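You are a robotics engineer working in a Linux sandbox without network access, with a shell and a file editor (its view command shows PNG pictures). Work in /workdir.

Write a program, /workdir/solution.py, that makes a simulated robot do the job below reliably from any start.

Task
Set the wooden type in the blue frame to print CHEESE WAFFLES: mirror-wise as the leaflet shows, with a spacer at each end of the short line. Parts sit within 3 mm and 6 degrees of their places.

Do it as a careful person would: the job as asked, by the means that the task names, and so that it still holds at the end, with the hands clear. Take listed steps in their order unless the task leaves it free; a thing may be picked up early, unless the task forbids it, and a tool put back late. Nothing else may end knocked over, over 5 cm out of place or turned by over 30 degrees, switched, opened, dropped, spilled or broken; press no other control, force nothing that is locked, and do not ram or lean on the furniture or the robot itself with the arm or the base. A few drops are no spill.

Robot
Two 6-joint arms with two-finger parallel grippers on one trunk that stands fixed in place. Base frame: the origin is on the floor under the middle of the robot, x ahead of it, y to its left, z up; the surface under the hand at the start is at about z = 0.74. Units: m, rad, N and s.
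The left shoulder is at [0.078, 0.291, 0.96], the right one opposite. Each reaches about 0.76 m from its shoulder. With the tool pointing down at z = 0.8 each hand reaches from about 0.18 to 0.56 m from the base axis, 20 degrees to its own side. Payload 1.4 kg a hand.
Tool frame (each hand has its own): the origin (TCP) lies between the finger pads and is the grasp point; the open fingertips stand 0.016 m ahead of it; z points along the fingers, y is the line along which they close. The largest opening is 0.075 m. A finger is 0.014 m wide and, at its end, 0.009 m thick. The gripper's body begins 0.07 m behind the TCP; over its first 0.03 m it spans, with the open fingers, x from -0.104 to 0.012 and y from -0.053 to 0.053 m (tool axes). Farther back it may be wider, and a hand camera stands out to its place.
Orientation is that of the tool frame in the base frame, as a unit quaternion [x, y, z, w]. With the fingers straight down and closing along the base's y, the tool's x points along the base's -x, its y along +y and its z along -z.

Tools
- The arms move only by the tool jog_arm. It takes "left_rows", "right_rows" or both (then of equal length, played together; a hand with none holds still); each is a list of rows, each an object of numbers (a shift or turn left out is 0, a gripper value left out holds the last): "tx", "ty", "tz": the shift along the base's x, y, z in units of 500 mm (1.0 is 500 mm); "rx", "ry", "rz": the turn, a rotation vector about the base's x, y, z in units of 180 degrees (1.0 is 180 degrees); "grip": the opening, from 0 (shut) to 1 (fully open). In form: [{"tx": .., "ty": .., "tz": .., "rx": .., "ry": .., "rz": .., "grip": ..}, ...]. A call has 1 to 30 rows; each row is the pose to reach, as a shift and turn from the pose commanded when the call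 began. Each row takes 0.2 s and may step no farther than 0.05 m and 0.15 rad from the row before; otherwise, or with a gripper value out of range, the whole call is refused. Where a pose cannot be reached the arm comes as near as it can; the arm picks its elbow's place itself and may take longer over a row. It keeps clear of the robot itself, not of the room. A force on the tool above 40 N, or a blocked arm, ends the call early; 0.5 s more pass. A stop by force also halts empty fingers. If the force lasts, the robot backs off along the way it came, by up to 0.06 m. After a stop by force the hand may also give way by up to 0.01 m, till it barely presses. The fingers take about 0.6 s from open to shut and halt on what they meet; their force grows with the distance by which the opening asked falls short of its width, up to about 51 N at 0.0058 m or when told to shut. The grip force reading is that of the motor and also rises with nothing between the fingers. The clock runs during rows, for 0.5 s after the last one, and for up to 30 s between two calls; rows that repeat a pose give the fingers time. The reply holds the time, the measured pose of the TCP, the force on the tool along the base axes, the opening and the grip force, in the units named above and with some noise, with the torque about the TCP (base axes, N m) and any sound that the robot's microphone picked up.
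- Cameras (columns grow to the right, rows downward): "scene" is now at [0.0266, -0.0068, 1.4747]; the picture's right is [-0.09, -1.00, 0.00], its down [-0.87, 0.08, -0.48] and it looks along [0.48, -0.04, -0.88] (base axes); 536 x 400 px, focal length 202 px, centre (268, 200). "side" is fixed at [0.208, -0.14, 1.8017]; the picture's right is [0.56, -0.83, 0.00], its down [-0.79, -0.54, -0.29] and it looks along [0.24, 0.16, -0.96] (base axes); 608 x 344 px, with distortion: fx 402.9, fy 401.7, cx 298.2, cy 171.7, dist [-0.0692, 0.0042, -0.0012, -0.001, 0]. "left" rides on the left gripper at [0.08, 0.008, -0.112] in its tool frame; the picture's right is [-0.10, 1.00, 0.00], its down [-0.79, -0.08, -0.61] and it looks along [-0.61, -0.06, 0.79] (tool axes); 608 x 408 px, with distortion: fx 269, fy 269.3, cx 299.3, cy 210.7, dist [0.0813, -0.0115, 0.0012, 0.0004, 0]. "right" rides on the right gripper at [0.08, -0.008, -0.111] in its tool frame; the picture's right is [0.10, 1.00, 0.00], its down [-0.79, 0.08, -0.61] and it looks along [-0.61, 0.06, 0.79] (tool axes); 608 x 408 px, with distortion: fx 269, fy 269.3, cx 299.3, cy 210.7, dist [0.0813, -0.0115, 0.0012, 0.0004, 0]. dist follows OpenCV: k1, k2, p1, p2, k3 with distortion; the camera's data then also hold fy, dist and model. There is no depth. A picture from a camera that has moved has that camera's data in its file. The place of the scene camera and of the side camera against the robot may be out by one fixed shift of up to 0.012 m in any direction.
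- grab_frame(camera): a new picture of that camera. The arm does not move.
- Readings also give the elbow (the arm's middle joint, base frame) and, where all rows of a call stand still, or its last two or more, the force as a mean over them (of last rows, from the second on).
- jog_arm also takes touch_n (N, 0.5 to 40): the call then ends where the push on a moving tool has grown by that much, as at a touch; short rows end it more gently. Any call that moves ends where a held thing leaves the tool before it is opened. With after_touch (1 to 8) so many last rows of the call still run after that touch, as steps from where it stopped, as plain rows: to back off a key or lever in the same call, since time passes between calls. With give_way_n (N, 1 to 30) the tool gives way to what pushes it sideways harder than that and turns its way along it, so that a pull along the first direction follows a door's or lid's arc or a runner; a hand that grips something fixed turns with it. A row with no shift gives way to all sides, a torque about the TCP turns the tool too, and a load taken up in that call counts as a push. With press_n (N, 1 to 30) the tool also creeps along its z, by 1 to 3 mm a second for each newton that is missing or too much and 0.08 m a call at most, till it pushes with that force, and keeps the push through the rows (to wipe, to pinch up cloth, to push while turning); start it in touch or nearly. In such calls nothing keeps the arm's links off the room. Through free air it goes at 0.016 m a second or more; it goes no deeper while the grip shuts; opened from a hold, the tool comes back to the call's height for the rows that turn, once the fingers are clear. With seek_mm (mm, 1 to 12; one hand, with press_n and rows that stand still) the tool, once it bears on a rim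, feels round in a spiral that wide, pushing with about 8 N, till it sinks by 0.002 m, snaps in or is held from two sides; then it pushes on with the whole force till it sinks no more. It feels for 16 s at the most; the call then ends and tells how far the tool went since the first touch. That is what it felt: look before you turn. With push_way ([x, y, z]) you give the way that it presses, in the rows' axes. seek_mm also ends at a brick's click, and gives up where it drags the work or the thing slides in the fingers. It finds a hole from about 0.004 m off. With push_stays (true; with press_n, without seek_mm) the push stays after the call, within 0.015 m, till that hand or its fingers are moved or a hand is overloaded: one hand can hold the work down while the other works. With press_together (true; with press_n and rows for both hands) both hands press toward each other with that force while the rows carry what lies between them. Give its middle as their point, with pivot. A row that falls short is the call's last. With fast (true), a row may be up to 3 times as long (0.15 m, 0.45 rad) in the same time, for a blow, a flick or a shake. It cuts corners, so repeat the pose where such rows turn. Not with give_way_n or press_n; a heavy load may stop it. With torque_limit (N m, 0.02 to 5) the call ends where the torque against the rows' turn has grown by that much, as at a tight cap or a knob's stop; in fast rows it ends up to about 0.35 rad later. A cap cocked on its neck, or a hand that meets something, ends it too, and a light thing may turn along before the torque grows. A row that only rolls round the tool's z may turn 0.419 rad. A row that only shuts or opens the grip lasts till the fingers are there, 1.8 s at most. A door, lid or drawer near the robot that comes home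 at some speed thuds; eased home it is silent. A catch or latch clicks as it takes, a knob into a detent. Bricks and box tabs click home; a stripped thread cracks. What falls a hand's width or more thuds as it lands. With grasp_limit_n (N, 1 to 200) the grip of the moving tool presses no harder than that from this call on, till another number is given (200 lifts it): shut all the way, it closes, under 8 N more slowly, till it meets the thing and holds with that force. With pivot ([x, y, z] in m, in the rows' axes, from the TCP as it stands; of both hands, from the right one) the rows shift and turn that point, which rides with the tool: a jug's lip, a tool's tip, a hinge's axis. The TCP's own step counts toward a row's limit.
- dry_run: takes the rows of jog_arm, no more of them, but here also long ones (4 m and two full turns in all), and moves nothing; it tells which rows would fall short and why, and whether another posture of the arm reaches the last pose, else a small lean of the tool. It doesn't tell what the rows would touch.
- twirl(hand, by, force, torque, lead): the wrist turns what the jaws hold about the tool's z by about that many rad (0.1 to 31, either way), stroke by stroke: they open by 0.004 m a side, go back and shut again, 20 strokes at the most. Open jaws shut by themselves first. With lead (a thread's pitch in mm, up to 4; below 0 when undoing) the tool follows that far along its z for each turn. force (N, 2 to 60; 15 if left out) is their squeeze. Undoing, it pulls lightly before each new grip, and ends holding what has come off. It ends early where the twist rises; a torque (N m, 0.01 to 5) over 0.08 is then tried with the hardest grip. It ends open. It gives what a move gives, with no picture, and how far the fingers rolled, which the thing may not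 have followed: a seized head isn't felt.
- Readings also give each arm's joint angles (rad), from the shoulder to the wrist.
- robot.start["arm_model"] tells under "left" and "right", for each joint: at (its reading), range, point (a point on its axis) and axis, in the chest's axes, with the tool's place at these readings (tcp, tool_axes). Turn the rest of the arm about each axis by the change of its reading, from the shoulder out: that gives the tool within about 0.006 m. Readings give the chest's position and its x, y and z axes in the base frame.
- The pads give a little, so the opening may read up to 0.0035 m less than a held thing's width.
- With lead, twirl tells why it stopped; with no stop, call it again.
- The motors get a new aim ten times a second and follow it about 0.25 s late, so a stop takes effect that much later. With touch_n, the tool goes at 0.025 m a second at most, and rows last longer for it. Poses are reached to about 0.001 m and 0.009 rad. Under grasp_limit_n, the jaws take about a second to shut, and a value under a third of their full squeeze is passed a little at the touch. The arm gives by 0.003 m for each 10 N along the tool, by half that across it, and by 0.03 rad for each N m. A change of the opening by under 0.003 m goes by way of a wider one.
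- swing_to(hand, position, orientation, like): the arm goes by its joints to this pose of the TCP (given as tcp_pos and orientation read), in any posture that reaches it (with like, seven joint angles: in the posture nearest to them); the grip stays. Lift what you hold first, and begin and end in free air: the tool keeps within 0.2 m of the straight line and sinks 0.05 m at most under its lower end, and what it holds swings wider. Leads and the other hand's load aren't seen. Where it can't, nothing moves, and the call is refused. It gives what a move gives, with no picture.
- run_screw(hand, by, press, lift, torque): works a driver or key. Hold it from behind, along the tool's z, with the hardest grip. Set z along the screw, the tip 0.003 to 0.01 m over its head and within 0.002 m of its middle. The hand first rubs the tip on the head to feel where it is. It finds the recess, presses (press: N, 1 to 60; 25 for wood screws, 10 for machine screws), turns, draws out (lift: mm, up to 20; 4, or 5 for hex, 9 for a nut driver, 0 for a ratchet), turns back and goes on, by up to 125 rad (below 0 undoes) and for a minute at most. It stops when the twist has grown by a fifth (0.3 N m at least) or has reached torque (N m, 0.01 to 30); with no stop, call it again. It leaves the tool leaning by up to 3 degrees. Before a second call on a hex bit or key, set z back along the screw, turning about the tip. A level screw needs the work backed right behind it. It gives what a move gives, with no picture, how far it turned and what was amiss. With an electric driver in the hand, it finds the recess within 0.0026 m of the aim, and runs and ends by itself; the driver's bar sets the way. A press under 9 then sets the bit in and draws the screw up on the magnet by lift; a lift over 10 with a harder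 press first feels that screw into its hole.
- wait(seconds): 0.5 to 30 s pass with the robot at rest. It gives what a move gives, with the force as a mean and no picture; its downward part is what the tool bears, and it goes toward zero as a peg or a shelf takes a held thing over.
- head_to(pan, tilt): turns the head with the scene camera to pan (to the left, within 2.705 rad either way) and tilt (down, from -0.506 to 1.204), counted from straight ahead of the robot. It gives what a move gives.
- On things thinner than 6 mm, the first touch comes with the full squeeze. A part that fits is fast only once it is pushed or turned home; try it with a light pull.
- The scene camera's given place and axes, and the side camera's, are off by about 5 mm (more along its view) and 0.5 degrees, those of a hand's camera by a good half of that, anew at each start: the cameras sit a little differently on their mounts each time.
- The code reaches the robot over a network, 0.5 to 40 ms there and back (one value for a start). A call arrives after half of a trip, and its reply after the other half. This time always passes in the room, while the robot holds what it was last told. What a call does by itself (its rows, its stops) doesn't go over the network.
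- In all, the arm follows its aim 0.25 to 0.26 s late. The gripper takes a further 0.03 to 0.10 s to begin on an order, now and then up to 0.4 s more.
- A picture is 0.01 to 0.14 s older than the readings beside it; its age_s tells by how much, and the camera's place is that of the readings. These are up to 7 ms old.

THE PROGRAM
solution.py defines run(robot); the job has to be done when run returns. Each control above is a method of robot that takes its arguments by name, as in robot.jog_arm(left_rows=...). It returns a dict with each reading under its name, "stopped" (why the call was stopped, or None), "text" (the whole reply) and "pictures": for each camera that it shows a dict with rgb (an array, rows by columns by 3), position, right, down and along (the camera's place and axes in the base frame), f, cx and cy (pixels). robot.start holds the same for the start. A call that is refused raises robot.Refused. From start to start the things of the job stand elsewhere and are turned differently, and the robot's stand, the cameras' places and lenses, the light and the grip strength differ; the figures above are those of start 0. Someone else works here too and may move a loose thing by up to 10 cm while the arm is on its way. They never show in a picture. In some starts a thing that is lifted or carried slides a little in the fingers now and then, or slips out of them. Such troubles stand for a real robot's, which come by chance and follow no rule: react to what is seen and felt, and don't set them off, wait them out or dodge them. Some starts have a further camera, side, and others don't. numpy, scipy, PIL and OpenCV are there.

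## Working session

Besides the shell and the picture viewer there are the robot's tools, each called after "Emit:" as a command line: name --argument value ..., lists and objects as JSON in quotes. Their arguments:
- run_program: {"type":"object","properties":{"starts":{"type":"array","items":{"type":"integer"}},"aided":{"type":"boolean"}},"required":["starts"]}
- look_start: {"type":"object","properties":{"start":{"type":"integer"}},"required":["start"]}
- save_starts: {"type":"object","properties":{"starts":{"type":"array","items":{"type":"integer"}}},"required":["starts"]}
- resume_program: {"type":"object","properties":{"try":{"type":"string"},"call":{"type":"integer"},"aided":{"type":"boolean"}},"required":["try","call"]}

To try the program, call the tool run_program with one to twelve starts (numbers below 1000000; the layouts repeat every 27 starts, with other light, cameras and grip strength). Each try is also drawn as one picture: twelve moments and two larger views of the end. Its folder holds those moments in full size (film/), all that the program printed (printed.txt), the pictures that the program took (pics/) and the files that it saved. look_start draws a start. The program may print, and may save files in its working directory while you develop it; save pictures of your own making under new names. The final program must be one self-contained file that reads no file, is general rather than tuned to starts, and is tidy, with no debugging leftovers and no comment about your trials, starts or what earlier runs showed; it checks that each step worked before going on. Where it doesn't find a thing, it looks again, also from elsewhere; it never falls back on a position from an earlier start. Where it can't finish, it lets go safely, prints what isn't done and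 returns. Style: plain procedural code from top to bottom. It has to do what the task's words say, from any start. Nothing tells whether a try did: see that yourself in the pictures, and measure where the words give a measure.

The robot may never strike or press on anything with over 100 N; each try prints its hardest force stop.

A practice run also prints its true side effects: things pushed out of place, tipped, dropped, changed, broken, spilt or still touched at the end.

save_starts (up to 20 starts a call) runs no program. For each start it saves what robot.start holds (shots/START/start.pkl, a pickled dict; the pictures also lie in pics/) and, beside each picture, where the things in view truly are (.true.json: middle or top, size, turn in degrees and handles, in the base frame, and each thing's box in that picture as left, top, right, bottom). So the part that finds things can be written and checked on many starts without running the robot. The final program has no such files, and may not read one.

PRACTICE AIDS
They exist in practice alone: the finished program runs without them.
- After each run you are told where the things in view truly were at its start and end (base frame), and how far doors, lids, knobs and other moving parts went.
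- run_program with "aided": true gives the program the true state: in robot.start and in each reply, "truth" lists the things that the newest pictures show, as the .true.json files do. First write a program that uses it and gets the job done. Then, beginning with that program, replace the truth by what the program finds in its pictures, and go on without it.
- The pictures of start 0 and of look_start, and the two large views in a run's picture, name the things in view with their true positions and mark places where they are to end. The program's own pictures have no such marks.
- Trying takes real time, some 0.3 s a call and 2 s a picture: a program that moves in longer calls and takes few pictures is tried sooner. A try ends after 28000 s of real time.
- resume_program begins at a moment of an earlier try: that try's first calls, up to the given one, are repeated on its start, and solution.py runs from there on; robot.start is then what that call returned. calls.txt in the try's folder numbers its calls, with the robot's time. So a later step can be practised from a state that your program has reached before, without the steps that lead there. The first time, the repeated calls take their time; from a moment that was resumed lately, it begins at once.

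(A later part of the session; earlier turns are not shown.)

```bash
cd /workdir && cat src/10_*.py src/20_*.py src/30_*.py
```

```text
"""Sets wooden type in the blue frame so that it prints CHEESE WAFFLES.

Poses are 4x4 matrices in the base frame. A part's axes: x across its width, y to
the head of its letter, z up, with the origin in the middle of its underside. The
frame's axes: x along the slots, y to the head of the page, origin on its top face.
"""
import itertools

import cv2
import numpy as np
from scipy.optimize import least_squares
from scipy.spatial.transform import Rotation

# The lines in the leaflet's order. Each is set from right to left; '_' is a spacer.
LINES = (("_CHEESE_", 0.027), ("WAFFLES", -0.027))

TABLE, TRAY, RIM = 0.740, 0.745, 0.762
FRAME_HALF, SLOT_HALF, SLOT_DEPTH = (0.0942, 0.058), (0.0783, 0.0145), 0.010
BLOCK, SPACER, RELIEF = (0.022, 0.028, 0.022), (0.011, 0.028, 0.020), 0.0014
LEAFLET_HALF = 0.21

UPPER, FORE, BEND, WRIST, HAND, OFFSET = 0.264, 0.252, 0.2415, 0.074, 0.166, 0.044
LOW = np.array([-2.5, -1.53, 0.45, -1.53, -1.53, -2.059])
HIGH = np.array([2.5, 2.05, 3.05, 1.53, 1.53, 2.059])
PARKED = np.array([0.0, -1.0, 2.0, 1.45, 0.0, 0.0])
BACKLASH = np.array([3.0, 1.5, 0.4, 1.2, 2.3, 1.3]) * 1e-3
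FRICTION = np.array([[-7, -28, -17, -15, -16, -16], [7, 25, 14, 10, 15, 16]]) * 1e-3
SAG = np.array([0, 8, -16, 28, 0, 0]) * 1e-3
FULL_GAP, TIP = 0.075, 0.016


# ---------------------------------------------------------------- geometry

def shift(x, y, z):
    pose = np.eye(4)
    pose[:3, 3] = x, y, z
    return pose


def turn(axis, angle):
    pose = np.eye(4)
    i, j = (axis + 1) % 3, (axis + 2) % 3
    pose[i, i] = pose[j, j] = np.cos(angle)
    pose[j, i], pose[i, j] = np.sin(angle), -np.sin(angle)
    return pose


def twist(six):
    pose = shift(*six[:3])
    pose[:3, :3] = cv2.Rodrigues(np.array(six[3:], float))[0]
    return pose


def untwist(pose):
    return np.r_[pose[:3, 3], Rotation.from_matrix(pose[:3, :3]).as_rotvec()]


def inv(pose):
    return np.linalg.inv(pose)


def apply(pose, points):
    return np.asarray(points, float) @ pose[:3, :3].T + pose[:3, 3]


def step(to, start):
    """Shift and rotation vector, in base axes, that lead from one pose to another."""
    spin = Rotation.from_matrix(to[:3, :3] @ start[:3, :3].T).as_rotvec()
    return np.r_[to[:3, 3] - start[:3, 3], spin]


def blend(start, to, share):
    change = step(to, start) * share
    pose = twist(np.r_[0, 0, 0, change[3:]]) @ start
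    pose[:3, 3] = start[:3, 3] + change[:3]
    return pose


def heading(pose):
    return np.arctan2(pose[1, 0], pose[0, 0])


def level(x, y, z, yaw):
    return shift(x, y, z) @ turn(2, yaw)


def apart(a, b):
    return np.linalg.norm(a[:2, 3] - b[:2, 3])


def within(pose, points, half):
    return (np.abs(apply(inv(pose), points)[..., :2]) < half).all(-1)


def pointing_down(yaw, pitch=0.0, roll=0.0):
    return turn(2, yaw) @ np.diag([-1.0, 1, -1, 1]) @ turn(1, pitch) @ turn(0, roll)


# ---------------------------------------------------------------- the arms

def forward(side, q):
    return (shift(0.06, 0.3 * side, 0.96) @ turn(2, q[0]) @ shift(0.02, 0, 0) @ turn(1, q[1])
            @ shift(0, 0, UPPER) @ turn(1, q[2] - BEND) @ shift(0, 0, FORE) @ turn(1, q[3] + BEND)
            @ shift(0, 0, WRIST) @ turn(0, q[4]) @ shift(0, 0, HAND) @ turn(2, q[5])
            @ shift(OFFSET, 0, 0))


def inverse(side, poses):
    x, z = poses[..., :3, 0], poses[..., :3, 2]
    wrist = poses[..., :3, 3] - OFFSET * x - HAND * z - (0.06, 0.3 * side, 0.96)
    swing = np.arctan2(wrist[..., 1], wrist[..., 0])
    c, s = np.cos(swing), np.sin(swing)
    lean = np.arcsin(np.clip(s * z[..., 0] - c * z[..., 1], -1, 1))
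    dip = np.arctan2(c * z[..., 0] + s * z[..., 1], z[..., 2]) % (2 * np.pi)
    out = np.hypot(wrist[..., 0], wrist[..., 1]) - 0.02 - WRIST * np.sin(dip)
    up = wrist[..., 2] - WRIST * np.cos(dip)
    elbow = np.arccos(np.clip((out**2 + up**2 - UPPER**2 - FORE**2) / (2 * UPPER * FORE), -1, 1))
    shoulder = np.arctan2(out, up) - np.arctan2(FORE * np.sin(elbow), UPPER + FORE * np.cos(elbow))
    along, across = c * x[..., 0] + s * x[..., 1], c * x[..., 1] - s * x[..., 0]
    roll = np.arctan2(
        np.sin(lean) * (along * np.sin(dip) + x[..., 2] * np.cos(dip)) + across * np.cos(lean),
        along * np.cos(dip) - x[..., 2] * np.sin(dip))
    return np.stack([swing, shoulder, elbow + BEND, dip - shoulder - elbow - BEND, lean, roll], -1)


def motor_angles(reply, name, side):
    a = reply[name + "_joint angles"]
    return np.array([-side * a[0], a[1], a[3], a[4], -side * (a[5] - np.pi / 2), -side * a[6]])


def make_arm(robot, name, side):
    mount = (shift(0.0801, 0.0079 * side, -0.1113) @ turn(1, -0.6565) @ turn(0, 0.06 * side)
             @ turn(2, np.pi / 2 + 0.082 * side))
    return dict(name=name, side=side, mount=mount, offset=np.zeros(6), sag=SAG.copy(),
                lead=FRICTION.copy(), play=np.zeros(6), command=None, gap=FULL_GAP,
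                motors=motor_angles(robot.start, name, side), parked=False)


def bias(arm, q):
    """How far the links stand from their motors' readings: fixed offsets, and sag under weight."""
    upper = q[..., 1]
    fore = upper + q[..., 2] - BEND
    dip = upper + q[..., 2] + q[..., 3]
    load = [0 * dip, np.sin(upper), np.sin(fore), np.sin(dip), np.sin(q[..., 4]) * np.cos(dip), 0 * dip]
    return arm["offset"] + arm["sag"] * np.stack(load, -1)


def links(arm):
    return arm["motors"] + arm["play"] + bias(arm, arm["motors"])


def tool_pose(arm):
    return forward(arm["side"], links(arm))


def joint_room(arm, q):
    motors = q - bias(arm, q)
    return np.minimum(np.minimum(motors - LOW, HIGH - motors).min(-1), q[..., 2] - LOW[2] + 0.05)


def take_readings(arm, reply):
    motors = motor_angles(reply, arm["name"], arm["side"])
    arm["play"] = np.clip(arm["play"] - (motors - arm["motors"]), -BACKLASH, BACKLASH)
    arm["motors"], arm["gap"] = motors, reply[arm["name"] + "_finger_gap"]


def jog(robot, arm, changes, gap=None, **options):
    """Plays rows, given as shifts and turns from the commanded pose; False if they were cut short."""
    scaled = np.array(changes) / (0.5, 0.5, 0.5, np.pi, np.pi, np.pi)
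    rows = [dict(zip(("tx", "ty", "tz", "rx", "ry", "rz"), row)) for row in scaled.tolist()]
    if gap is not None:
        rows = [dict(row, grip=min(1.0, gap / FULL_GAP)) for row in rows]
    reply = robot.jog_arm(**{arm["name"] + "_rows": rows}, **options)
    take_readings(arm, reply)
    return not reply["stopped"]


def swing(robot, arm, motors):
    """A move to an absolute pose, after which the commanded pose is known."""
    pose = forward(arm["side"], np.clip(motors, LOW + 0.02, HIGH - 0.02))
    quaternion = Rotation.from_matrix(pose[:3, :3]).as_quat()
    reply = robot.swing_to(hand=arm["name"], position=pose[:3, 3].tolist(), orientation=quaternion.tolist())
    take_readings(arm, reply)
    arm["command"] = pose


def regain(robot, arm):
    """After a move that was cut short: rise into free air and take the arm in hand again."""
    rise = np.clip(RIM + 0.075 - tool_pose(arm)[2, 3], 0, 0.07)
    jog(robot, arm, [(0, 0, rise * k / 4, 0, 0, 0) for k in (1, 2, 3, 4, 4)])
    swing(robot, arm, arm["motors"])
    jog(robot, arm, [np.zeros(6)])


def follow(robot, arm, path, gap=None, touching=False):
    """Runs through link angles, one set a row. Each motor is led ahead by its joint's friction
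    and backlash; the lead is learnt from where the free moves come to rest."""
    side, start = arm["side"], links(arm)
    path = np.array(path)
    still = np.abs(path - start).max(0) < 0.0012
    way, poses = np.sign(path[-1] - start), []
    for before, q in zip(np.r_[[start], path], path):
        way = np.where(np.abs(q - before) > 3e-4, np.sign(q - before), way)
        moving = q - bias(arm, q) + way * BACKLASH + np.where(way > 0, arm["lead"][1], arm["lead"][0])
        aim = np.clip(np.where(still, arm["motors"] + arm["lead"].mean(0), moving), LOW + 0.004, HIGH - 0.004)
        poses.append(forward(side, aim))
    poses.append(poses[-1])
    arm["parked"], done = False, True
    for first in range(0, len(poses), 30):
        batch = poses[first:first + 30]
        strides = np.array([step(b, a) for a, b in zip([arm["command"]] + batch, batch)])
        fast = (np.linalg.norm(strides.reshape(-1, 2, 3), axis=2) > (0.048, 0.145)).any()
        done = jog(robot, arm, [step(pose, arm["command"]) for pose in batch], gap, fast=bool(fast))
        arm["command"] = batch[-1]
        if not done:
            break
    if not done or np.abs(links(arm) - path[-1]).max() > 0.09:
        regain(robot, arm)
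        return False
    if not touching:
        for j in np.flatnonzero((path[-1] - path[max(0, len(path) - 6)]) * way > 0.008):
            lead = arm["lead"][int(way[j] > 0)]
            lead[j] += 0.4 * np.clip(aim[j] - arm["motors"][j] - lead[j], -0.02, 0.02)
    return True


def eased(rows):
    return (1 - np.cos(np.pi * np.arange(1, rows + 1) / rows)) / 2


def straight(arm, start, to, pace=0.015):
    """Link angles along a straight line of the tool."""
    change = step(to, start)
    rows = int(max(np.linalg.norm(change[:3]) / pace, np.linalg.norm(change[3:]) / 0.07)) + 2
    return list(inverse(arm["side"], np.array([blend(start, to, share) for share in eased(rows)])))


def go_straight(robot, arm, to, gap=None, touching=False, pace=0.015):
    return follow(robot, arm, straight(arm, tool_pose(arm), to, pace), gap, touching)


def set_gap(robot, arm, gap, **options):
    if not jog(robot, arm, [np.zeros(6)], gap, **options):
        regain(robot, arm)
        return False
    return True


# ---------------------------------------------------------------- keeping clear

# Balls (x, y, z, radius) in the tool frame that enclose the camera, the gripper's body and the wrist.
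HAND_BALLS = np.array(
    [(0.085, y, -0.122, 0.028) for y in (-0.012, 0.012)] + [(0.04, 0, -0.13, 0.03)]
    + [(x, y, -0.087, 0.02) for x in (-0.087, -0.046, -0.005) for y in (-0.045, 0, 0.045)]
    + [(-0.044, 0, z, 0.042) for z in (-0.13, -0.18, -0.24)] + [(-0.03, 0, -0.045, 0.025)])


def clearance(job, arm, poses):
    """The least distance of the hand, at each of these poses, from what stands in the room."""
    at = HAND_BALLS[:, :3] @ np.swapaxes(poses[..., :3, :3], -1, -2) + poses[..., None, :3, 3]
    x, y, z = np.moveaxis(at, -1, 0)
    behind, along, _ = np.moveaxis(apply(inv(job["leaflet"]), at), -1, 0)
    leaflet = np.maximum.reduce([0.34 * (z - TABLE) - 0.94 * behind, np.abs(along) - LEAFLET_HALF - 0.02,
                                 z - TABLE - 0.32])
    plate = np.maximum.reduce([x - 0.165, np.abs(y) - 0.42, np.abs(z - 0.9) - 0.03])
    other_hand = np.maximum.reduce([x - 0.24, y * arm["side"] + 0.22, 1.03 - z])
    roller = np.maximum(job["left"] - y, z - TABLE - 0.08)
    gaps = [z - TRAY - 0.005, y - job["wall"], leaflet, plate, other_hand, roller, job["left"] + 0.12 - y]
    low = z.min() < RIM + 0.06
    for pose, reach in standing(job) if low else ():
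        gaps.append(np.maximum(np.hypot(x - pose[0, 3], y - pose[1, 3]) - reach, z - RIM - 0.013))
    return (np.minimum.reduce(gaps) - HAND_BALLS[:, 3]).min(-1)


def standing(job):
    """What stands on the table, as upright cylinders."""
    halves = [(job["frame"] @ shift(x, 0, 0), 0.075) for x in (-0.045, 0.045)]
    return halves + [(part["pose"], 0.02) for part in job["parts"]]


def allowed(job, arm, poses, margin=0.006, room=0.05):
    q = inverse(arm["side"], poses)
    return (joint_room(arm, q) > room) & (clearance(job, arm, poses) > margin)


def sweep(arm, start, to):
    """A joint-space path that is raised wherever the tool would dip under its two ends."""
    side = arm["side"]
    first, last = forward(side, start), forward(side, to)
    rows = int(max(np.linalg.norm(step(last, first)[:3]) / 0.04, np.abs(to - start).max() / 0.16)) + 3
    path = []
    for share in eased(rows):
        q = start + (to - start) * share
        dip = min(first[2, 3], last[2, 3]) - forward(side, q)[2, 3]
        raised = inverse(side, shift(0, 0, max(dip, 0)) @ forward(side, q))
        path.append(raised if joint_room(arm, raised) > 0.02 else q)
    return path


def travel(robot, job, arm, to, gap=None):
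    """Takes a hand through free air to these link angles; the other arm is parked first."""
    for other in job["arms"]:
        if other is not arm and not other["parked"]:
            park(robot, job, other)
    start, routes = links(arm), []
    middle = (start + to) / 2
    drawn_in = [np.r_[q[0], -0.05, 1.6, 1.35, 0, q[5]] for q in (start, middle, to)]
    for stops in ([], drawn_in[1:2], drawn_in[::2]):
        ends = [start] + stops + [to]
        path = [q for a, b in zip(ends, ends[1:]) for q in sweep(arm, a, b)]
        poses = np.array([forward(arm["side"], q) for q in [start] + path])
        gaps = clearance(job, arm, poses)
        worst = min(gaps.min() - min(gaps[0], gaps[-1], 0.015),
                    poses[:, 2, 3].min() - min(poses[0, 2, 3], poses[-1, 2, 3]))
        routes.append((min(worst + 0.005, 0), -len(routes), path))
    return follow(robot, arm, max(routes)[2], gap)


def go(robot, job, arm, pose, gap=None):
    return travel(robot, job, arm, inverse(arm["side"], pose), gap)


def park(robot, job, arm):
    arm["parked"] = True
    others = dict(job, arms=[arm])
    for _ in range(3):
        if travel(robot, others, arm, PARKED + bias(arm, PARKED)):
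            break
    arm["parked"] = True
```

```bash
cd /workdir && cat src/40_*.py src/50_*.py
```

```text
# ---------------------------------------------------------------- pictures

# A finger's outline in the tool frame (mm), with y counted from its pad.
FINGER = np.array([(-70, 0, -70), (-29.3, 0, -15), (-6.5, 0, 16.2), (5.4, 0, 16.2), (5.4, 2.7, 16.2),
                   (7, 6.5, -12.9), (8, 12.5, -30), (10, 24, -56), (10, 24, -78), (10, 0, -78)]) * 1e-3


def blur(image, sigma):
    return cv2.GaussianBlur(image, (0, 0), sigma)


def sample(image, where, border=cv2.BORDER_CONSTANT):
    where = where.astype(np.float32)
    return cv2.remap(image, where[..., 0], where[..., 1], cv2.INTER_LINEAR, borderMode=border)


def pixels(pic, points):
    """Where points, given in the camera's axes, show in its picture."""
    depth = np.maximum(points[..., 2], 1e-3)
    x, y = np.clip(points[..., 0] / depth, -1.7, 1.7), np.clip(points[..., 1] / depth, -1.7, 1.7)
    k1, k2, p1, p2, k3 = pic["dist"]
    r = x * x + y * y
    bend = 1 + r * (k1 + r * (k2 + r * k3))
    flat = np.stack([x * bend + 2 * p1 * x * y + p2 * (r + 2 * x * x),
                     y * bend + p1 * (r + 2 * y * y) + 2 * p2 * x * y], -1)
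    return flat * pic["focal"] + pic["centre"]


def project(pic, points):
    return pixels(pic, apply(inv(pic["pose"]), points))


def plane(xs, ys, z):
    """A grid of points on a level plane: x grows with the columns, y with the rows."""
    x, y = np.meshgrid(xs, ys)
    return np.stack([x, y, np.full_like(x, z)], -1)


def make_picture(raw, pose):
    pic = dict(pose=pose, focal=(raw["f"], raw.get("fy", raw["f"])), centre=(raw["cx"], raw["cy"]),
               dist=raw.get("dist", (0, 0, 0, 0, 0)), rgb=np.asarray(raw["rgb"])[..., :3].astype(np.float32))
    pic["free"] = np.ones(pic["rgb"].shape[:2], np.float32)
    return pic


def balance(pic, xs, ys):
    """Scales the colours so that the table, seen at these places, is a middle grey."""
    where = project(pic, plane(xs, ys, TABLE))
    colours = sample(pic["rgb"], where)[sample(pic["free"], where) > 0.99]
    colours = colours[(colours.min(1) > 40) & (colours.max(1) < 245)]
    tint, grey, brightness = np.log(colours / colours[:, 1:2]), np.zeros(3), 128
    for spread in (0.25, 0.12, 0.06):
        near = np.abs(tint - grey).max(1, initial=0) < spread
        if near.sum() > 20:
            grey, brightness = np.median(tint[near], 0), np.median(colours[near, 1])
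    pic["rgb"] = (pic["rgb"] / np.exp(grey) * 128 / brightness).astype(np.float32)


def warmth(rgb):
    """Above zero for wood, near zero for grey, below zero for blue."""
    return (rgb[..., 0] - rgb[..., 2]) / (rgb[..., 0] + rgb[..., 2] + 20)


def hand_picture(arm, raw, gap):
    pic = make_picture(raw, tool_pose(arm) @ arm["mount"])
    for side in (-1, 1):
        finger = (FINGER + (0, gap / 2, 0)) * (1, side, 1)
        cv2.fillPoly(pic["free"], [pixels(pic, apply(inv(arm["mount"]), finger)).astype(np.int32)], 0)
    cv2.rectangle(pic["free"], (85, 296), (525, pic["free"].shape[0]), 0, -1)
    pic["free"] = cv2.erode(pic["free"], np.ones((7, 7), np.uint8))
    return pic


def look(robot, job, arm):
    pic = hand_picture(arm, robot.grab_frame(camera=arm["name"])["pictures"][arm["name"]], arm["gap"])
    x, y = job["frame"][:2, 3]
    balance(pic, x + np.arange(-0.12, 0.24, 0.005), y + np.arange(-0.48, 0.48, 0.005))
    keep("look", arm=arm, job=job, pic=pic)
    return pic


def edge_points(corners, spacing, trim):
    """Rows of (point, direction) along a chain of corners."""
    rows = []
    for a, b in zip(corners, corners[1:]):
        length = np.linalg.norm(b - a)
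        count = int(np.clip(length / spacing, 3, 50))
        for s in np.linspace(min(trim, length / 4), length - min(trim, length / 4), count):
            rows.append(np.r_[a + (b - a) * s / length, (b - a) / length])
    return np.array(rows)


def fit_edges(pic, field, pose, edges, spread, reaches):
    """Moves a body, posed in the camera's axes, till its edges lie where the field falls steeply."""
    x, spread = np.zeros(6), np.array(spread)
    for reach in reaches:
        points = apply(pose @ twist(x), edges[:, :3])
        at = pixels(pic, points)
        along = pixels(pic, apply(pose @ twist(x), edges[:, :3] + 1e-3 * edges[:, 3:])) - at
        along /= np.linalg.norm(along, axis=1, keepdims=True) + 1e-9
        out = along[:, ::-1] * (1, -1)
        span = np.arange(-reach - 2, reach + 2.01, 0.5)
        lines = at[:, None] + span[:, None] * out[:, None]
        profile = sum(sample(field, lines + k * along[:, None], cv2.BORDER_REPLICATE) for k in (-1, 0, 1)) / 3
        fall, span = profile[:, :-4] - profile[:, 4:], span[2:-2]
        peak = np.clip((fall * np.exp(-0.5 * (span / reach)**2)).argmax(1), 2, len(span) - 3)
        a, b, c = (fall[np.arange(len(peak)), peak + k] for k in (-2, 0, 2))
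        offset = span[peak] + np.clip(0.5 * (a - c) / np.minimum(a - 2 * b + c, -1e-6), -1, 1)
        found = at + offset[:, None] * out
        free = sample(pic["free"], np.stack([at + 3 * out, at - 3 * out, found], 1)).min(1)
        in_view = (points[:, 2] > 0.03) & (free > 0.99)
        use = in_view & (b > 6) & (b >= a) & (b >= c)
        if use.sum() < 30:
            return None
        for _ in range(4):
            misses = [((pixels(pic, apply(pose @ twist(x + nudge), edges[use, :3])) - found[use]) * out[use]).sum(1)
                      for nudge in np.eye(7, 6, -1) * 1e-5]
            miss, slopes = misses[0], (np.array(misses[1:]) - misses[0]) / 1e-5
            weighted = slopes / (1 + (6 * miss / reach)**2) / (reach / 3)**2
            information = weighted @ slopes.T + np.diag(spread**-2.0)
            x = x - np.linalg.solve(information, weighted @ miss + x / spread**2)
    return dict(pose=pose @ twist(x), share=(np.abs(miss) < 1).sum() / in_view.sum(), count=use.sum())


# ---------------------------------------------------------------- the frame, the room and the calibration

def rectangle(half, y, way):
    corners = [(-1, -1), (1, -1), (1, 1), (-1, 1), (-1, -1)][::way]
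    return np.array([(sx * half[0], y + sy * half[1], 0) for sx, sy in corners])


OUTER_EDGES = edge_points(rectangle(FRAME_HALF, 0, -1), 0.002, 0.006)
SLOT_EDGES = np.vstack([edge_points(rectangle(SLOT_HALF, y, 1), 0.002, 0.003) for _, y in LINES])


def match_frame(pic, guess, reach, spread):
    """The level pose near a guess at which the frame's shape covers the most blue."""
    cell, half = 0.003, 0.12
    blue = (np.clip((-warmth(pic["rgb"]) - 0.05) / 0.1, 0, 1) * pic["free"]).astype(np.float32)
    span, own = np.arange(-reach - half, reach + half, cell), np.arange(-half, half + 1e-6, cell)
    view = sample(blue, project(pic, plane(guess[0, 3] + span, guess[1, 3] + span, RIM)))
    best = (-np.inf, guess)
    for yaw in heading(guess) + np.arange(-spread, spread + 1e-6, 0.04):
        x, y, _ = np.moveaxis(np.abs(apply(turn(2, -yaw), plane(own, own, 0))), -1, 0)
        slots = (x < SLOT_HALF[0]) & (np.abs(y - LINES[0][1]) < SLOT_HALF[1])
        top = (x < FRAME_HALF[0]) & (y < FRAME_HALF[1]) & ~slots
        template = 2.0 * top - ((x < FRAME_HALF[0] + 0.012) & (y < FRAME_HALF[1] + 0.012))
        scores = cv2.matchTemplate(view, template.astype(np.float32), cv2.TM_CCORR) / top.sum()
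        row, column = np.unravel_index(scores.argmax(), scores.shape)
        if scores.max() > best[0]:
            best = scores.max(), level(guess[0, 3] + span[column] + half, guess[1, 3] + span[row] + half, RIM, yaw)
    return best


def fit_frame(pic, guess, spread, reaches):
    """Fits the edges of the frame's top, but for those beyond which its equally blue sides show."""
    eye = (inv(guess) @ pic["pose"])[:3, 3]
    sharp = np.cross(OUTER_EDGES[:, 3:], eye - OUTER_EDGES[:, :3])[:, 2] < 0.005
    blue = np.maximum(pic["rgb"][..., 2] - pic["rgb"][..., 0], -10)
    fit = fit_edges(pic, blue, inv(pic["pose"]) @ guess, np.r_[OUTER_EDGES[sharp], SLOT_EDGES], spread, reaches)
    return fit if fit and fit["share"] > 0.65 and fit["count"] > 100 else None


def match_leaflet(pic, frame):
    """The line along which bare table gives way to white paper: the foot of the leaflet."""
    xs, ys, best = np.arange(0.05, 0.42, 0.003), np.arange(-0.5, 0.5, 0.005), (-np.inf, None)
    for yaw in np.arange(-0.35, 0.351, 0.015):
        axes = level(frame[0, 3], frame[1, 3], TABLE, yaw)
        view = sample(pic["rgb"], project(pic, apply(axes, plane(xs, ys, 0))))
        bright = view.mean(2) + 1
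        bare = cv2.erode(np.float32((np.abs(bright - 112) < 45) & (np.abs(warmth(view)) < 0.12)), np.ones((1, 5)))
        rise = np.clip((bright[:, 6:] / bright[:, 2:-4] - 1.03) / 0.15, 0, 1) * bare[:, :-6]
        scores = cv2.blur(rise, (1, int(2 * LEAFLET_HALF / 0.005)), borderType=cv2.BORDER_CONSTANT)
        scores = blur(scores, 1)
        row, column = np.unravel_index(scores.argmax(), scores.shape)
        if scores.max() > best[0]:
            best = scores.max(), axes @ shift(xs[column + 4], ys[row], 0)
    return best


def see_room(robot, job, pan):
    """Finds the frame, the leaflet, the trays and the table's end with the head's camera."""
    robot.head_to(pan=pan, tilt=0.95)
    raw = robot.grab_frame(camera="scene")["pictures"]["scene"]
    pose = shift(*raw["position"])
    pose[:3, :3] = Rotation.from_matrix(np.array([raw["right"], raw["down"], raw["along"]]).T).as_matrix()
    pic = make_picture(raw, pose)
    balance(pic, np.arange(0.35, 0.7, 0.005), np.arange(-0.45, 0.45, 0.005))
    score, frame = match_frame(pic, level(0.42, 0, RIM, -np.pi / 2), 0.3, np.pi / 2)
    if score < 0.35:
        return False
    xs, ys = frame[0, 3] + np.arange(-0.2, 0.5, 0.005), frame[1, 3] + np.arange(-0.75, 0.55, 0.005)
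    view = sample(pic["rgb"], project(pic, plane(xs, ys, TABLE)))

    score, job["leaflet"] = match_leaflet(pic, frame)
    note("leaflet", score)
    if score < 0.25:
        return False
    logs = np.log(blur(view, 1) + 10)
    steps = np.linalg.norm(np.median(logs[2:, 50:] - logs[:-2, 50:], axis=1), axis=1)
    job["wall"] = ys[1:-1][steps[ys[1:-1] < frame[1, 3] - 0.44].argmax()]
    job["left"] = frame[1, 3] + 0.5
    smooth = cv2.medianBlur(np.clip(view, 0, 255).astype(np.uint8), 13).astype(np.float32)
    job["ground"], job["trays"] = plane(xs, ys, TABLE), warmth(smooth) > 0.08
    job["frame"] = frame
    return True


def viewpoint(arm, point, height, yaw, pitch, roll=0.0):
    """The tool pose whose camera, at this height over a point, sees it clear of the fingers."""
    camera = pointing_down(yaw, pitch, roll) @ arm["mount"]
    ray = camera[:3, :3] @ (0, -0.36, 1)
    camera[:3, 3] = point + ray * height / ray[2]
    return camera @ inv(arm["mount"])


def bearing(arm, point):
    return np.arctan2(point[1] - 0.3 * arm["side"], point[0] - 0.06)


def vantages(robot, job, arm, aims, points, margin):
    """Free tool poses over the aims, and for each of them which of the points its camera sees well."""
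    stances = list(itertools.product((0.3, 0.24), (-1.75, -1.3, -0.6, 0, 0.6, 1.3, 1.75), (0.3, 0.05, -0.2), (-0.35, 0, 0.35)))
    poses = np.array([viewpoint(arm, aim, height, bearing(arm, aim) + yaw, pitch, roll)
                      for aim in aims for height, yaw, pitch, roll in stances])
    poses = poses[allowed(job, arm, poses, margin, 0.08) & (poses[:, 2, 3] > RIM + 0.04 + margin)]
    if not len(poses):
        return poses, np.zeros((0, len(points)), bool)
    pic = hand_picture(arm, robot.start["pictures"][arm["name"]], FULL_GAP)
    free = cv2.erode(pic["free"], np.ones((25, 25), np.uint8), borderValue=0)
    cameras = poses @ arm["mount"]
    rays = points - cameras[:, None, :3, 3]
    length = np.linalg.norm(rays, axis=-1)
    clear = sample(free, pixels(pic, rays @ cameras[:, :3, :3])) > 0.99
    return poses, clear & (length < 0.4) & (-rays[..., 2] > 0.68 * length)


def frame_views(robot, job, arm):
    """Pictures of the frame from postures that differ from one another in every joint."""
    aims = job["frame"][:3, 3] + plane((-0.12, -0.06, 0), arm["side"] * np.array((0, 0.06, 0.12)), 0).reshape(-1, 3)
    poses, seen = vantages(robot, job, arm, aims, apply(job["frame"], SLOT_EDGES[::8, :3]), 0.035)
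    share = seen.mean(1)
    postures = inverse(arm["side"], poses[share >= min(0.9, share.max(initial=0) - 0.15)])
    chosen, views, pics = list(postures[:1]), [], []
    while len(chosen) < min(8, len(postures)):
        unlike = np.linalg.norm((postures[:, None] - chosen) * (2, 2, 1.5, 1.5, 1.5, 0.7), axis=2).min(1)
        chosen.append(postures[unlike.argmax()])
    for posture in sorted(chosen, key=lambda q: q[5]):
        if travel(robot, job, arm, posture, FULL_GAP):
            pics.append(look(robot, job, arm))
            guess = match_frame(pics[-1], job["frame"], 0.12, 0.3)[1]
            fit = fit_frame(pics[-1], guess, [0.03] * 3 + [0.1] * 3, (14, 9, 6, 4, 3, 3))
            if fit:
                views.append(dict(arm=arm, motors=arm["motors"], play=arm["play"], frame=fit["pose"]))
    return views, pics


def fit_fingers(arm, pics):
    """Corrects the camera's place on the hand from where the open fingers show."""
    finger = edge_points(FINGER[1:7], 0.0025, 0.002) + (0, FULL_GAP / 2, 0, 0, 0, 0)
    edges = np.r_[finger, finger * (1, -1, 1, -1, 1, -1)]
    dark = -np.mean([np.minimum(pic["rgb"].mean(2), 110) for pic in pics], 0)
    whole = dict(pics[0], free=np.ones_like(dark))
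    fit = fit_edges(whole, dark, inv(arm["mount"]), edges, [0.004] * 3 + [0.001] * 3, (12, 12, 8, 5, 3, 3))
    if fit and fit["share"] > 0.6:
        arm["mount"] = inv(fit["pose"])


def fit_arms(job, views):
    """Finds each arm's joint offsets and sag, and the frame's pose, from the views of the frame."""
    def corrected(arm, x):
        x = x[:15] if arm["side"] > 0 else x[15:30]
        tips = shift(0, 0, TIP)
        return dict(arm, offset=x[:6], sag=SAG + x[6:12],
                    mount=tips @ twist(np.r_[0, 0, 0, x[12:]]) @ inv(tips) @ arm["mount"])

    def misses(x):
        frame = job["frame"] @ twist(np.r_[x[30:33], 0, 0, x[33]])
        rows = []
        for view in views:
            arm = dict(corrected(view["arm"], x), motors=view["motors"], play=view["play"])
            rows.append(untwist(inv(frame) @ tool_pose(arm) @ arm["mount"] @ view["frame"]))
        return np.array(rows) / (0.001, 0.001, 0.001, 0.004, 0.004, 0.003)

    spread = np.r_[np.tile([0.04] * 6 + [0.008] * 6 + [0.005] * 3, 2), 0.03, 0.03, 0.001, 0.1]
    x = least_squares(lambda x: np.r_[misses(x).ravel(), x / spread], np.zeros(34), x_scale=spread,
                      loss="soft_l1", f_scale=2).x
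    worst = np.abs(misses(x)).max(1)
    job["frame"] = job["frame"] @ twist(np.r_[x[30:32], 0, 0, 0, x[33]])
    for arm in job["arms"]:
        arm.update(corrected(arm, x))
    return worst


def calibrate(robot, job):
    views = []
    for arm in job["arms"]:
        own, pics = frame_views(robot, job, arm)
        if len(own) < 4:
            return False
        fit_fingers(arm, pics)
        views += own
    first = job["frame"]
    worst = fit_arms(job, views)
    error = np.r_[job["frame"][:2, 3] - first[:2, 3], 0]
    if np.linalg.norm(error) < 0.03:
        job.update(leaflet=shift(*error) @ job["leaflet"], ground=job["ground"] + error, wall=job["wall"] + error[1])
    note("calibrated", len(views), worst.round(1), job["frame"][:3, 3], [(a["offset"] * 1e3).round(1) for a in job["arms"]])
    return True
```

```bash
cd /workdir && cat src/60_*.py src/70_*.py src/90_*.py; cat build.py exp/dv.py exp/devtail.py exp/t2.py
```

```text
# ---------------------------------------------------------------- the type

def arc(x, y, wide, tall, first, last, pieces):
    return [(x + wide * np.cos(a), y + tall * np.sin(a)) for a in np.radians(np.linspace(first, last, pieces + 1))]


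# The middle lines of the letters' strokes (mm), as they print. O, P and U are spare type.
GLYPHS = {
    "A": [[(-7.1, -9.2), (-0.8, 9.2)], [(0.8, 9.2), (7.1, -9.2)], [(-4, -4.6), (4, -4.6)]],
    "C": [arc(0.7, 0, 6.7, 9.4, 45, 315, 12)],
    "E": [[(5.5, 9.4), (-5.5, 9.4), (-5.5, -9.4), (5.5, -9.4)], [(-5.5, 0), (3.1, 0)]],
    "F": [[(5.5, 9.4), (-5.5, 9.4), (-5.5, -9.4)], [(-5.5, 0), (3.1, 0)]],
    "H": [[(-5.8, 9.4), (-5.8, -9.4)], [(5.8, 9.4), (5.8, -9.4)], [(-5.8, 0), (5.8, 0)]],
    "L": [[(-5.5, 9.4), (-5.5, -9.4), (5.5, -9.4)]],
    "O": [arc(0, 0, 6.7, 9.4, 0, 360, 16)],
    "P": [[(-5.5, -9.4), (-5.5, 9.4)] + arc(0.6, 4.2, 5.2, 5.2, 90, -90, 7) + [(-5.5, -1)]],
    "S": [arc(0, 4.8, 5.3, 4.6, 35, 255, 7) + arc(0, -4.8, 5.3, 4.6, 75, -145, 7)],
    "U": [[(-6, 9.4)] + arc(0, -3, 6, 6.4, 180, 360, 7) + [(6, 9.4)]],
    "W": [[(-7.8, 9.2), (-4.3, -9.2)], [(-3.9, -9.2), (0, 7), (3.9, -9.2)], [(4.3, -9.2), (7.8, 9.2)]],
}
EITHER_WAY = "HS_"
FACES = [(1, 3, 7, 5), (0, 2, 6, 4), (2, 3, 7, 6), (0, 1, 5, 4), (4, 5, 7, 6), (0, 1, 3, 2)]
NORMALS = np.array([(1, 0, 0), (-1, 0, 0), (0, 1, 0), (0, -1, 0), (0, 0, 1), (0, 0, -1)])
FINE = 4


def make_shape(size, lines):
    """A part's corners, and its mirrored letter as a set of prisms."""
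    corners = np.array([(x, y, z) for z in (0, 1) for y in (-0.5, 0.5) for x in (-0.5, 0.5)]) * size
    prisms, stretch = [], 1.17
    for line in lines:
        points = np.array(line) * (-1e-3, 1e-3 / stretch)
            along = (b - a) / np.linalg.norm(b - a) * 0.00165
            across, cap = along[::-1] * (-1, 1), along * (1 if np.linalg.norm(b - a) > 0.005 else 0.3)
            quad = np.array([a - cap + across, b + cap + across, b + cap - across, a - cap - across]) * (1, stretch)
            prisms.append([(x, y, z) for z in (size[2], size[2] + RELIEF) for x, y in quad])
    return dict(size=size, corners=corners, letter=np.array(prisms).reshape(-1, 8, 3))


SHAPES = {"_": make_shape(SPACER, []), **{kind: make_shape(BLOCK, lines) for kind, lines in GLYPHS.items()}}


def blot(polygons, yaw):
    """Polygons, turned by yaw, drawn on a 37 x 37 grid of millimetres."""
    image = np.zeros((37 * FINE, 37 * FINE), np.float32)
    for polygon in polygons:
        at = (apply(turn(2, yaw), polygon)[:, :2] * 1000 + 18.5) * FINE - 0.5
        cv2.fillConvexPoly(image, np.round(at * 16).astype(np.int32), 1, shift=4)
    return cv2.resize(image, (37, 37), interpolation=cv2.INTER_AREA)


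def make_templates():
    yaws = np.radians(np.arange(0, 360, 6))
    faces = np.array([blot([SHAPES["L"]["corners"][list(FACES[4])] * 0.93], yaw).ravel() > 0.9 for yaw in yaws])
    inks = np.array([[-blur(blot(SHAPES[kind]["letter"][:, 4:], yaw), 0.7).ravel() for yaw in yaws] for kind in GLYPHS])
    inks = (inks - (inks * faces).sum(-1, keepdims=True) / faces.sum(-1, keepdims=True)) * faces
    return yaws, faces.astype(np.float32), (inks / np.linalg.norm(inks, axis=-1, keepdims=True)).astype(np.float32)


YAWS, FACE_MASKS, INKS = make_templates()


def woody(rgb):
    return (warmth(rgb) > 0.1) & (rgb[..., 1] > 0.7 * rgb[..., 0]) & (rgb[..., 0] > 75)


def read_letters(pic, centre, half, z):
    """The letters that show on a level plane around a centre, as (score, kind, pose of the top)."""
    xs, ys = (np.arange(c - h, c + h, 0.001) for c, h in zip(centre, half))
    where = project(pic, plane(xs, ys, z))
    view = sample(pic["rgb"], where)
    hidden = cv2.blur(1 - sample(pic["free"], where), (21, 21))
    likely = (cv2.blur(woody(view).astype(np.float32), (19, 19)) > 0.22) & (hidden < 0.08)
    likely &= np.pad(np.ones(np.array(likely.shape) - 38, bool), 19)
    rows, columns = np.nonzero(likely & (np.add.outer(np.arange(len(ys)), np.arange(len(xs))) % 2 == 0))
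    windows = np.lib.stride_tricks.sliding_window_view(view[..., 0].copy(), (37, 37))
    hits = []
    for first in range(0, len(rows), 2000):
        r, c = rows[first:first + 2000], columns[first:first + 2000]
        patches = windows[r - 18, c - 18].reshape(len(r), -1)
        count = FACE_MASKS.sum(1)
        variance = patches**2 @ FACE_MASKS.T - (patches @ FACE_MASKS.T)**2 / count + 60 * count
        scores = (patches @ INKS.reshape(-1, 37 * 37).T).reshape(len(r), -1, len(YAWS)) / np.sqrt(variance)[:, None]
        flat = scores.reshape(len(r), -1)
        hits += [(flat[i].max(), flat[i].argmax(), xs[c[i]], ys[r[i]]) for i in np.flatnonzero(flat.max(1) > 0.6)]
    letters = []
    for score, index, x, y in sorted(hits, reverse=True):
        top = level(x, y, z, YAWS[index % len(YAWS)])
        if all(apart(top, other) > 0.018 for _, _, other in letters):
            letters.append((score, list(GLYPHS)[index // len(YAWS)], top))
    return letters


def draw(pic, shape, pose, box):
    """Numbers the part's faces, its letter's flanks and its letter's top, FINE times finer than the picture."""
    left, top, width, height = box
    labels = np.zeros((height * FINE, width * FINE), np.uint8)
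    corners, prisms = (np.round(((pixels(pic, apply(pose, shape[key])) - (left, top) + 0.5) * FINE - 0.5) * 16)
                       .astype(np.int32) for key in ("corners", "letter"))
    eye = inv(pose)[:3, 3]
    for index, face in enumerate(FACES):
        if (eye - shape["corners"][face[0]]) @ NORMALS[index] > 0:
            cv2.fillConvexPoly(labels, corners[list(face)], index + 1, shift=4)
    if eye[2] > shape["size"][2]:
        for prism in prisms:
            cv2.fillConvexPoly(labels, cv2.convexHull(prism), 7, shift=4)
        for prism in prisms:
            cv2.fillConvexPoly(labels, prism[4:], 8, shift=4)
    return labels


def shrink(image, sigma):
    return blur(cv2.resize(image, None, fx=1 / FINE, fy=1 / FINE, interpolation=cv2.INTER_AREA), sigma)


def compare(pic, shape, pose, soft):
    """Colours a drawing of the part from the picture, and tells what the drawing leaves unexplained."""
    at, pad = pixels(pic, apply(pose, shape["corners"])), int(8 + 3 * soft)
    low = np.maximum(np.floor(at.min(0)).astype(int) - pad, 0)
    high = np.minimum(np.ceil(at.max(0)).astype(int) + pad, pic["free"].shape[::-1])
    if (high - low).min() < 2 * pad or (high - low).max() > 260:
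        return None
    box, cut = (*low, *(high - low)), np.s_[low[1]:high[1], low[0]:high[0]]
    image, sigma = blur(pic["rgb"][cut], max(soft, 0.1)), np.hypot(soft, 0.6)
    labels = draw(pic, shape, pose, box)
    shown = 1 + np.flatnonzero(np.bincount(labels.ravel())[1:] > 20)
    if not len(shown):
        return None
    cover = np.stack([shrink(np.float32(labels == label), sigma) for label in shown], -1)
    inside = cover.sum(-1)
    if (inside * pic["free"][cut]).sum() < 0.4 * inside.sum():
        return None
    outside = np.float32(blur(inside, 1 + soft / 2) < 0.03) + np.float32(1e-6)
    ground = blur(image * outside[..., None], 2.5 + soft) / blur(outside, 2.5 + soft)[..., None]
    weight = ((blur(inside, 1) > 0.03) * pic["free"][cut]).ravel()
    flat = cover.reshape(inside.size, -1)
    slopes = [(flat * (ramp[:, None] - ramp @ flat / flat.sum(0)))[:, shown < 7]
              for ramp in np.indices(inside.shape).reshape(2, -1) / 30]
    basis, target = np.hstack([flat] + slopes), (image - ground * (1 - inside)[..., None]).reshape(-1, 3)
    damping = np.diag(np.r_[np.full(len(shown), 0.01), np.full(basis.shape[1] - len(shown), 0.5)])
    colours = np.linalg.solve((basis.T * weight) @ basis + damping, (basis.T * weight) @ target)
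    palette = np.zeros((256, 1, 4), np.float32)
    palette[shown, 0] = np.c_[colours[:len(shown)], np.ones(len(shown))]

    def paint(other):
        painted = shrink(cv2.LUT(cv2.merge([draw(pic, shape, other, box)] * 4), palette), sigma)
        return (painted[..., :3] + ground * (1 - painted[..., 3:])).reshape(-1, 3)

    return dict(miss=target - basis @ colours, weight=weight, paint=paint, palette=palette[:9, 0, :3],
                bare=(image - ground).reshape(-1, 3))


def fit_part(pic, kind, guess, spread, softs=(2, 1.2, 0.6, 0, 0)):
    """Moves a part from a guessed pose till its drawing matches the picture. The spread says how far
    it may be off, along and about its own axes."""
    shape, x, spread = SHAPES[kind], np.zeros(6), np.array(spread)
    top = shift(0, 0, shape["size"][2])
    start = inv(pic["pose"]) @ guess @ top
    nudges = np.diag(np.repeat((0.002, 0.1), 3) * start[2, 3])
    for soft in softs:
        match = compare(pic, shape, start @ twist(x) @ inv(top), soft)
        if match is None:
            return None
        slopes = np.stack([(match["paint"](start @ twist(x + nudge) @ inv(top))
                            - match["paint"](start @ twist(x - nudge) @ inv(top))) / (2 * nudge.sum())
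                           for nudge in nudges], -1)
        error, weight = (match["miss"]**2).sum(1), match["weight"]
        noise = 6 * max(np.median(error[weight > 0]), 12)
        weighted = (slopes * (weight / (noise + error) / (1 + soft**2))[:, None, None]).reshape(-1, 6)
        information = weighted.T @ slopes.reshape(-1, 6) + np.diag(spread**-2.0)
        x = x + np.linalg.solve(information, weighted.T @ match["miss"].ravel() - x / spread**2)
    explained = 1 - (error @ weight) / ((match["bare"]**2).sum(1) @ weight + 1)
    return dict(pose=pic["pose"] @ start @ twist(x) @ inv(top), explained=explained, palette=match["palette"],
                rms=np.sqrt(error @ weight / weight.sum() / 3))


# ---------------------------------------------------------------- finding the parts

def on_table(job, points):
    """Whether points lie where loose parts can be: on the table, outside the leaflet."""
    behind, along, _ = np.moveaxis(apply(inv(job["leaflet"]), points), -1, 0)
    x, y = points[..., 0] - job["frame"][0, 3], points[..., 1]
    return (((behind < -0.008) | (np.abs(along) > LEAFLET_HALF + 0.3 * behind))
            & (x > -0.19) & (x < 0.36) & (y > job["wall"] + 0.02) & (y < job["left"] + 0.02))


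def covering_views(robot, job, arm, cells, times):
    """A few tool poses from which the camera sees each of the cells so many times, nearly from above."""
    aims = cells[np.linspace(0, len(cells) - 1, min(len(cells), 25)).astype(int)]
    poses, seen = vantages(robot, job, arm, aims, cells, 0.025)
    eyes = (poses @ arm["mount"])[:, :3, 3]
    need, chosen = np.full(len(cells), float(times)), []
    while len(poses) and len(chosen) < 10:
        gains = seen @ need**2
        best = gains.argmax()
        if gains[best] <= 0.015 * len(cells) * times:
            break
        chosen.append(poses[best])
        need = np.maximum(need - seen[best], 0)
        seen[np.linalg.norm(eyes - eyes[best], axis=1) < 0.05] = False
    return sorted(chosen, key=lambda pose: inverse(arm["side"], pose)[5])


def survey(robot, job):
    cells = plane(job["frame"][0, 3] + np.arange(-0.14, 0.29, 0.02), np.arange(-0.8, 0.7, 0.02), RIM).reshape(-1, 3)
    cells = cells[on_table(job, cells) & (np.abs(cells[:, 1] - job["frame"][1, 3]) < 0.47)]
    for arm in job["arms"][::-1]:
        own = cells[cells[:, 1] * arm["side"] >= 0]
        for pose in covering_views(robot, job, arm, own, 2):
            if go(robot, job, arm, pose, FULL_GAP):
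                pic = look(robot, job, arm)


def run(robot):
    arms = [make_arm(robot, "left", 1), make_arm(robot, "right", -1)]
    job = dict(arms=arms, parts=[])
    for arm in arms:
        swing(robot, arm, PARKED)
        arm["parked"] = True
    if not any(see_room(robot, job, pan) for pan in (0, 0.3, -0.3)):
        return
    calibrate(robot, job)
    survey(robot, job)
import glob,sys,re
src=''.join(open(f).read() for f in sorted(glob.glob('/workdir/src/[0-9]*.py')))
if sys.argv[1]=='dev': src+=open('/workdir/exp/devtail.py').read()
else: src=''.join(l for l in src.splitlines(True) if not re.match(r'\s*(note|keep)\(',l) and not l.rstrip().endswith('# dev'))
src=re.sub(r'\n{4,}','\n\n\n',src)
open(sys.argv[2] if len(sys.argv)>2 else '/workdir/solution.py','w').write(src); compile(src,'s','exec'); print(src.count('\n'),'lines')
import pickle,glob,sys,os,json,time
import numpy as np
np.set_printoptions(precision=2,suppress=True,linewidth=220,legacy='1.25')
def note(*a): pass
def keep(*a,**k): pass
exec(''.join(open(f).read() for f in sorted(glob.glob('/workdir/src/[0-9]*.py'))))
TRUTH=pickle.load(open('/workdir/exp/truth.pkl','rb'))
def load(run):
    D=pickle.load(open(f'/workdir/runs/{run}/log.pkl','rb')); D['run']=run; D['start_no']=int(run.split('start')[1])
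    D['files']=sorted(f for f in glob.glob(f'/workdir/runs/{run}/pics/*.png') if not os.path.basename(f).startswith('000'))
    calls=[i+1 for i,e in enumerate(D['log']) if e[0]=='grab_frame']; D['file']=dict(zip(calls,D['files']))
    D['looks']=[k for k in D['kept'] if k['tag']=='look']; return D
def rawpic(D,call):
    p=list(D['log'][call-1][2]['pictures'].values())[0]; return dict(p,rgb=cv2.imread(D['file'][call])[...,::-1].copy())
def getpic(D,k):
    arm=k['arm']; pic=hand_picture(arm,rawpic(D,k['call']),arm['gap']); x,y=k['job']['frame'][:2,3]
    balance(pic, x + np.arange(-0.12, 0.24, 0.005), y + np.arange(-0.48, 0.48, 0.005)); return pic
def truth(D):
    return [('_' if 'spacer' in t['name'] else t['name'][7].upper(),level(*t['centre'][:2],.745 if t['centre'][2]>.7535 else .74,np.radians(t['yaw']))) for t in TRUTH[D['start_no']%27] if 'frame' not in t['name']]
def u8(a): return np.clip(a,0,255).astype(np.uint8)
def sheet(tiles,n,name='a',scale=1):
    tiles=[u8(t) for t in tiles]; tiles+=[0*tiles[0]]*(-len(tiles)%n)
    im=np.vstack([np.hstack(tiles[i:i+n]) for i in range(0,len(tiles),n)])
    cv2.imwrite(f'/workdir/view/{name}.png',cv2.resize(im,None,fx=scale,fy=scale,interpolation=cv2.INTER_AREA if scale<1 else cv2.INTER_CUBIC)[...,::-1])


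# ---- development harness
import copy as _copy, pickle as _pickle, time as _time, os as _os, traceback as _tb
np.set_printoptions(precision=4, suppress=True, linewidth=220, legacy='1.25')
_LOG, _KEPT, _CLOCK = [], [], [0, 0.0]
def note(*a):
    print(f"[{_CLOCK[0]} {_CLOCK[1]:.0f}s]", *[round(float(x), 4) if isinstance(x, (float, np.floating)) else x for x in a], flush=True)
def keep(tag, **k):
    if 'pic' in k: k['pic'] = {a: b for a, b in k['pic'].items() if a not in ('rgb', 'free')}
    if 'job' in k: k['job'] = {a: b for a, b in k['job'].items() if a not in ('ground', 'trays', 'arms')}
    _KEPT.append(dict(_copy.deepcopy(k), tag=tag, call=_CLOCK[0]))
class _Rec:
    def __init__(s, r): s.r = r; s.start = r.start; s.Refused = r.Refused
    def __getattr__(s, n):
        def f(**k):
            _CLOCK[0] += 1
            try: out = getattr(s.r, n)(**k)
            except s.Refused as e:
                _LOG.append((n, k, str(e))); note('REFUSED', n, e); raise
            _CLOCK[1] = out.get('time_s', _CLOCK[1])
            _LOG.append((n, k, dict({a: b for a, b in out.items() if a != 'text'}, pictures={c: {a: b for a, b in p.items() if a != 'rgb'} for c, p in out.get('pictures', {}).items()})))
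            if out.get('stopped'): note('STOPPED', n, out['stopped'])
            return out
        return f
_run = run
def run(robot):
    t = _time.process_time()
    try: _run(_Rec(robot))
    finally:
        note('cpu', _time.process_time() - t)
        if not _os.environ.get('REPLAY'): _pickle.dump(dict(start=robot.start, log=_LOG, kept=_KEPT), open('log.pkl', 'wb'))
from dv import *
tiles=[]
for run in ['008_start10','008_start5','008_start22']:
    D=load(run); T=truth(D); ks=[k for k in D['looks'] if k['arm']['offset'].any()]; found={i:[] for i in range(len(T))}; extra=[]; t0=time.time()
    for k in ks:
        pic=getpic(D,k); job=k['job']; c=job['frame'][:2,3]+(.08,0)
        for s,kind,top in read_letters(pic,c,(.28,.55),TABLE+.0255):
            if not on_table(job,top[:3,3]): continue
            d=[apart(top,P) for _,P in T]; i=int(np.argmin(d))
            if d[i]<.025: found[i].append(f"{kind if kind!=T[i][0] else ''}{s:.2f}/{d[i]*1e3:.0f}")
            else: extra.append((kind,round(float(s),2),top[:2,3]))
        for kind,P in T:
            if kind=='_':
                u=project(pic,apply(P,[0,0,.02]))
                if 20<u[0]<588 and 20<u[1]<388 and pic['free'][int(u[1]),int(u[0])] and np.linalg.norm(pic['pose'][:3,3]-P[:3,3])<.42:
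                    tiles.append(cv2.resize(cv2.getRectSubPix(pic['rgb'],(70,70),tuple(u)),None,fx=2,fy=2,interpolation=cv2.INTER_CUBIC))
    print(run,(time.time()-t0)/len(ks))
    for i in found: print('  ',T[i][0],' '.join(found[i]))
    print('   extra',[(a,b) for a,b,c in extra])
sheet(tiles,10)
```

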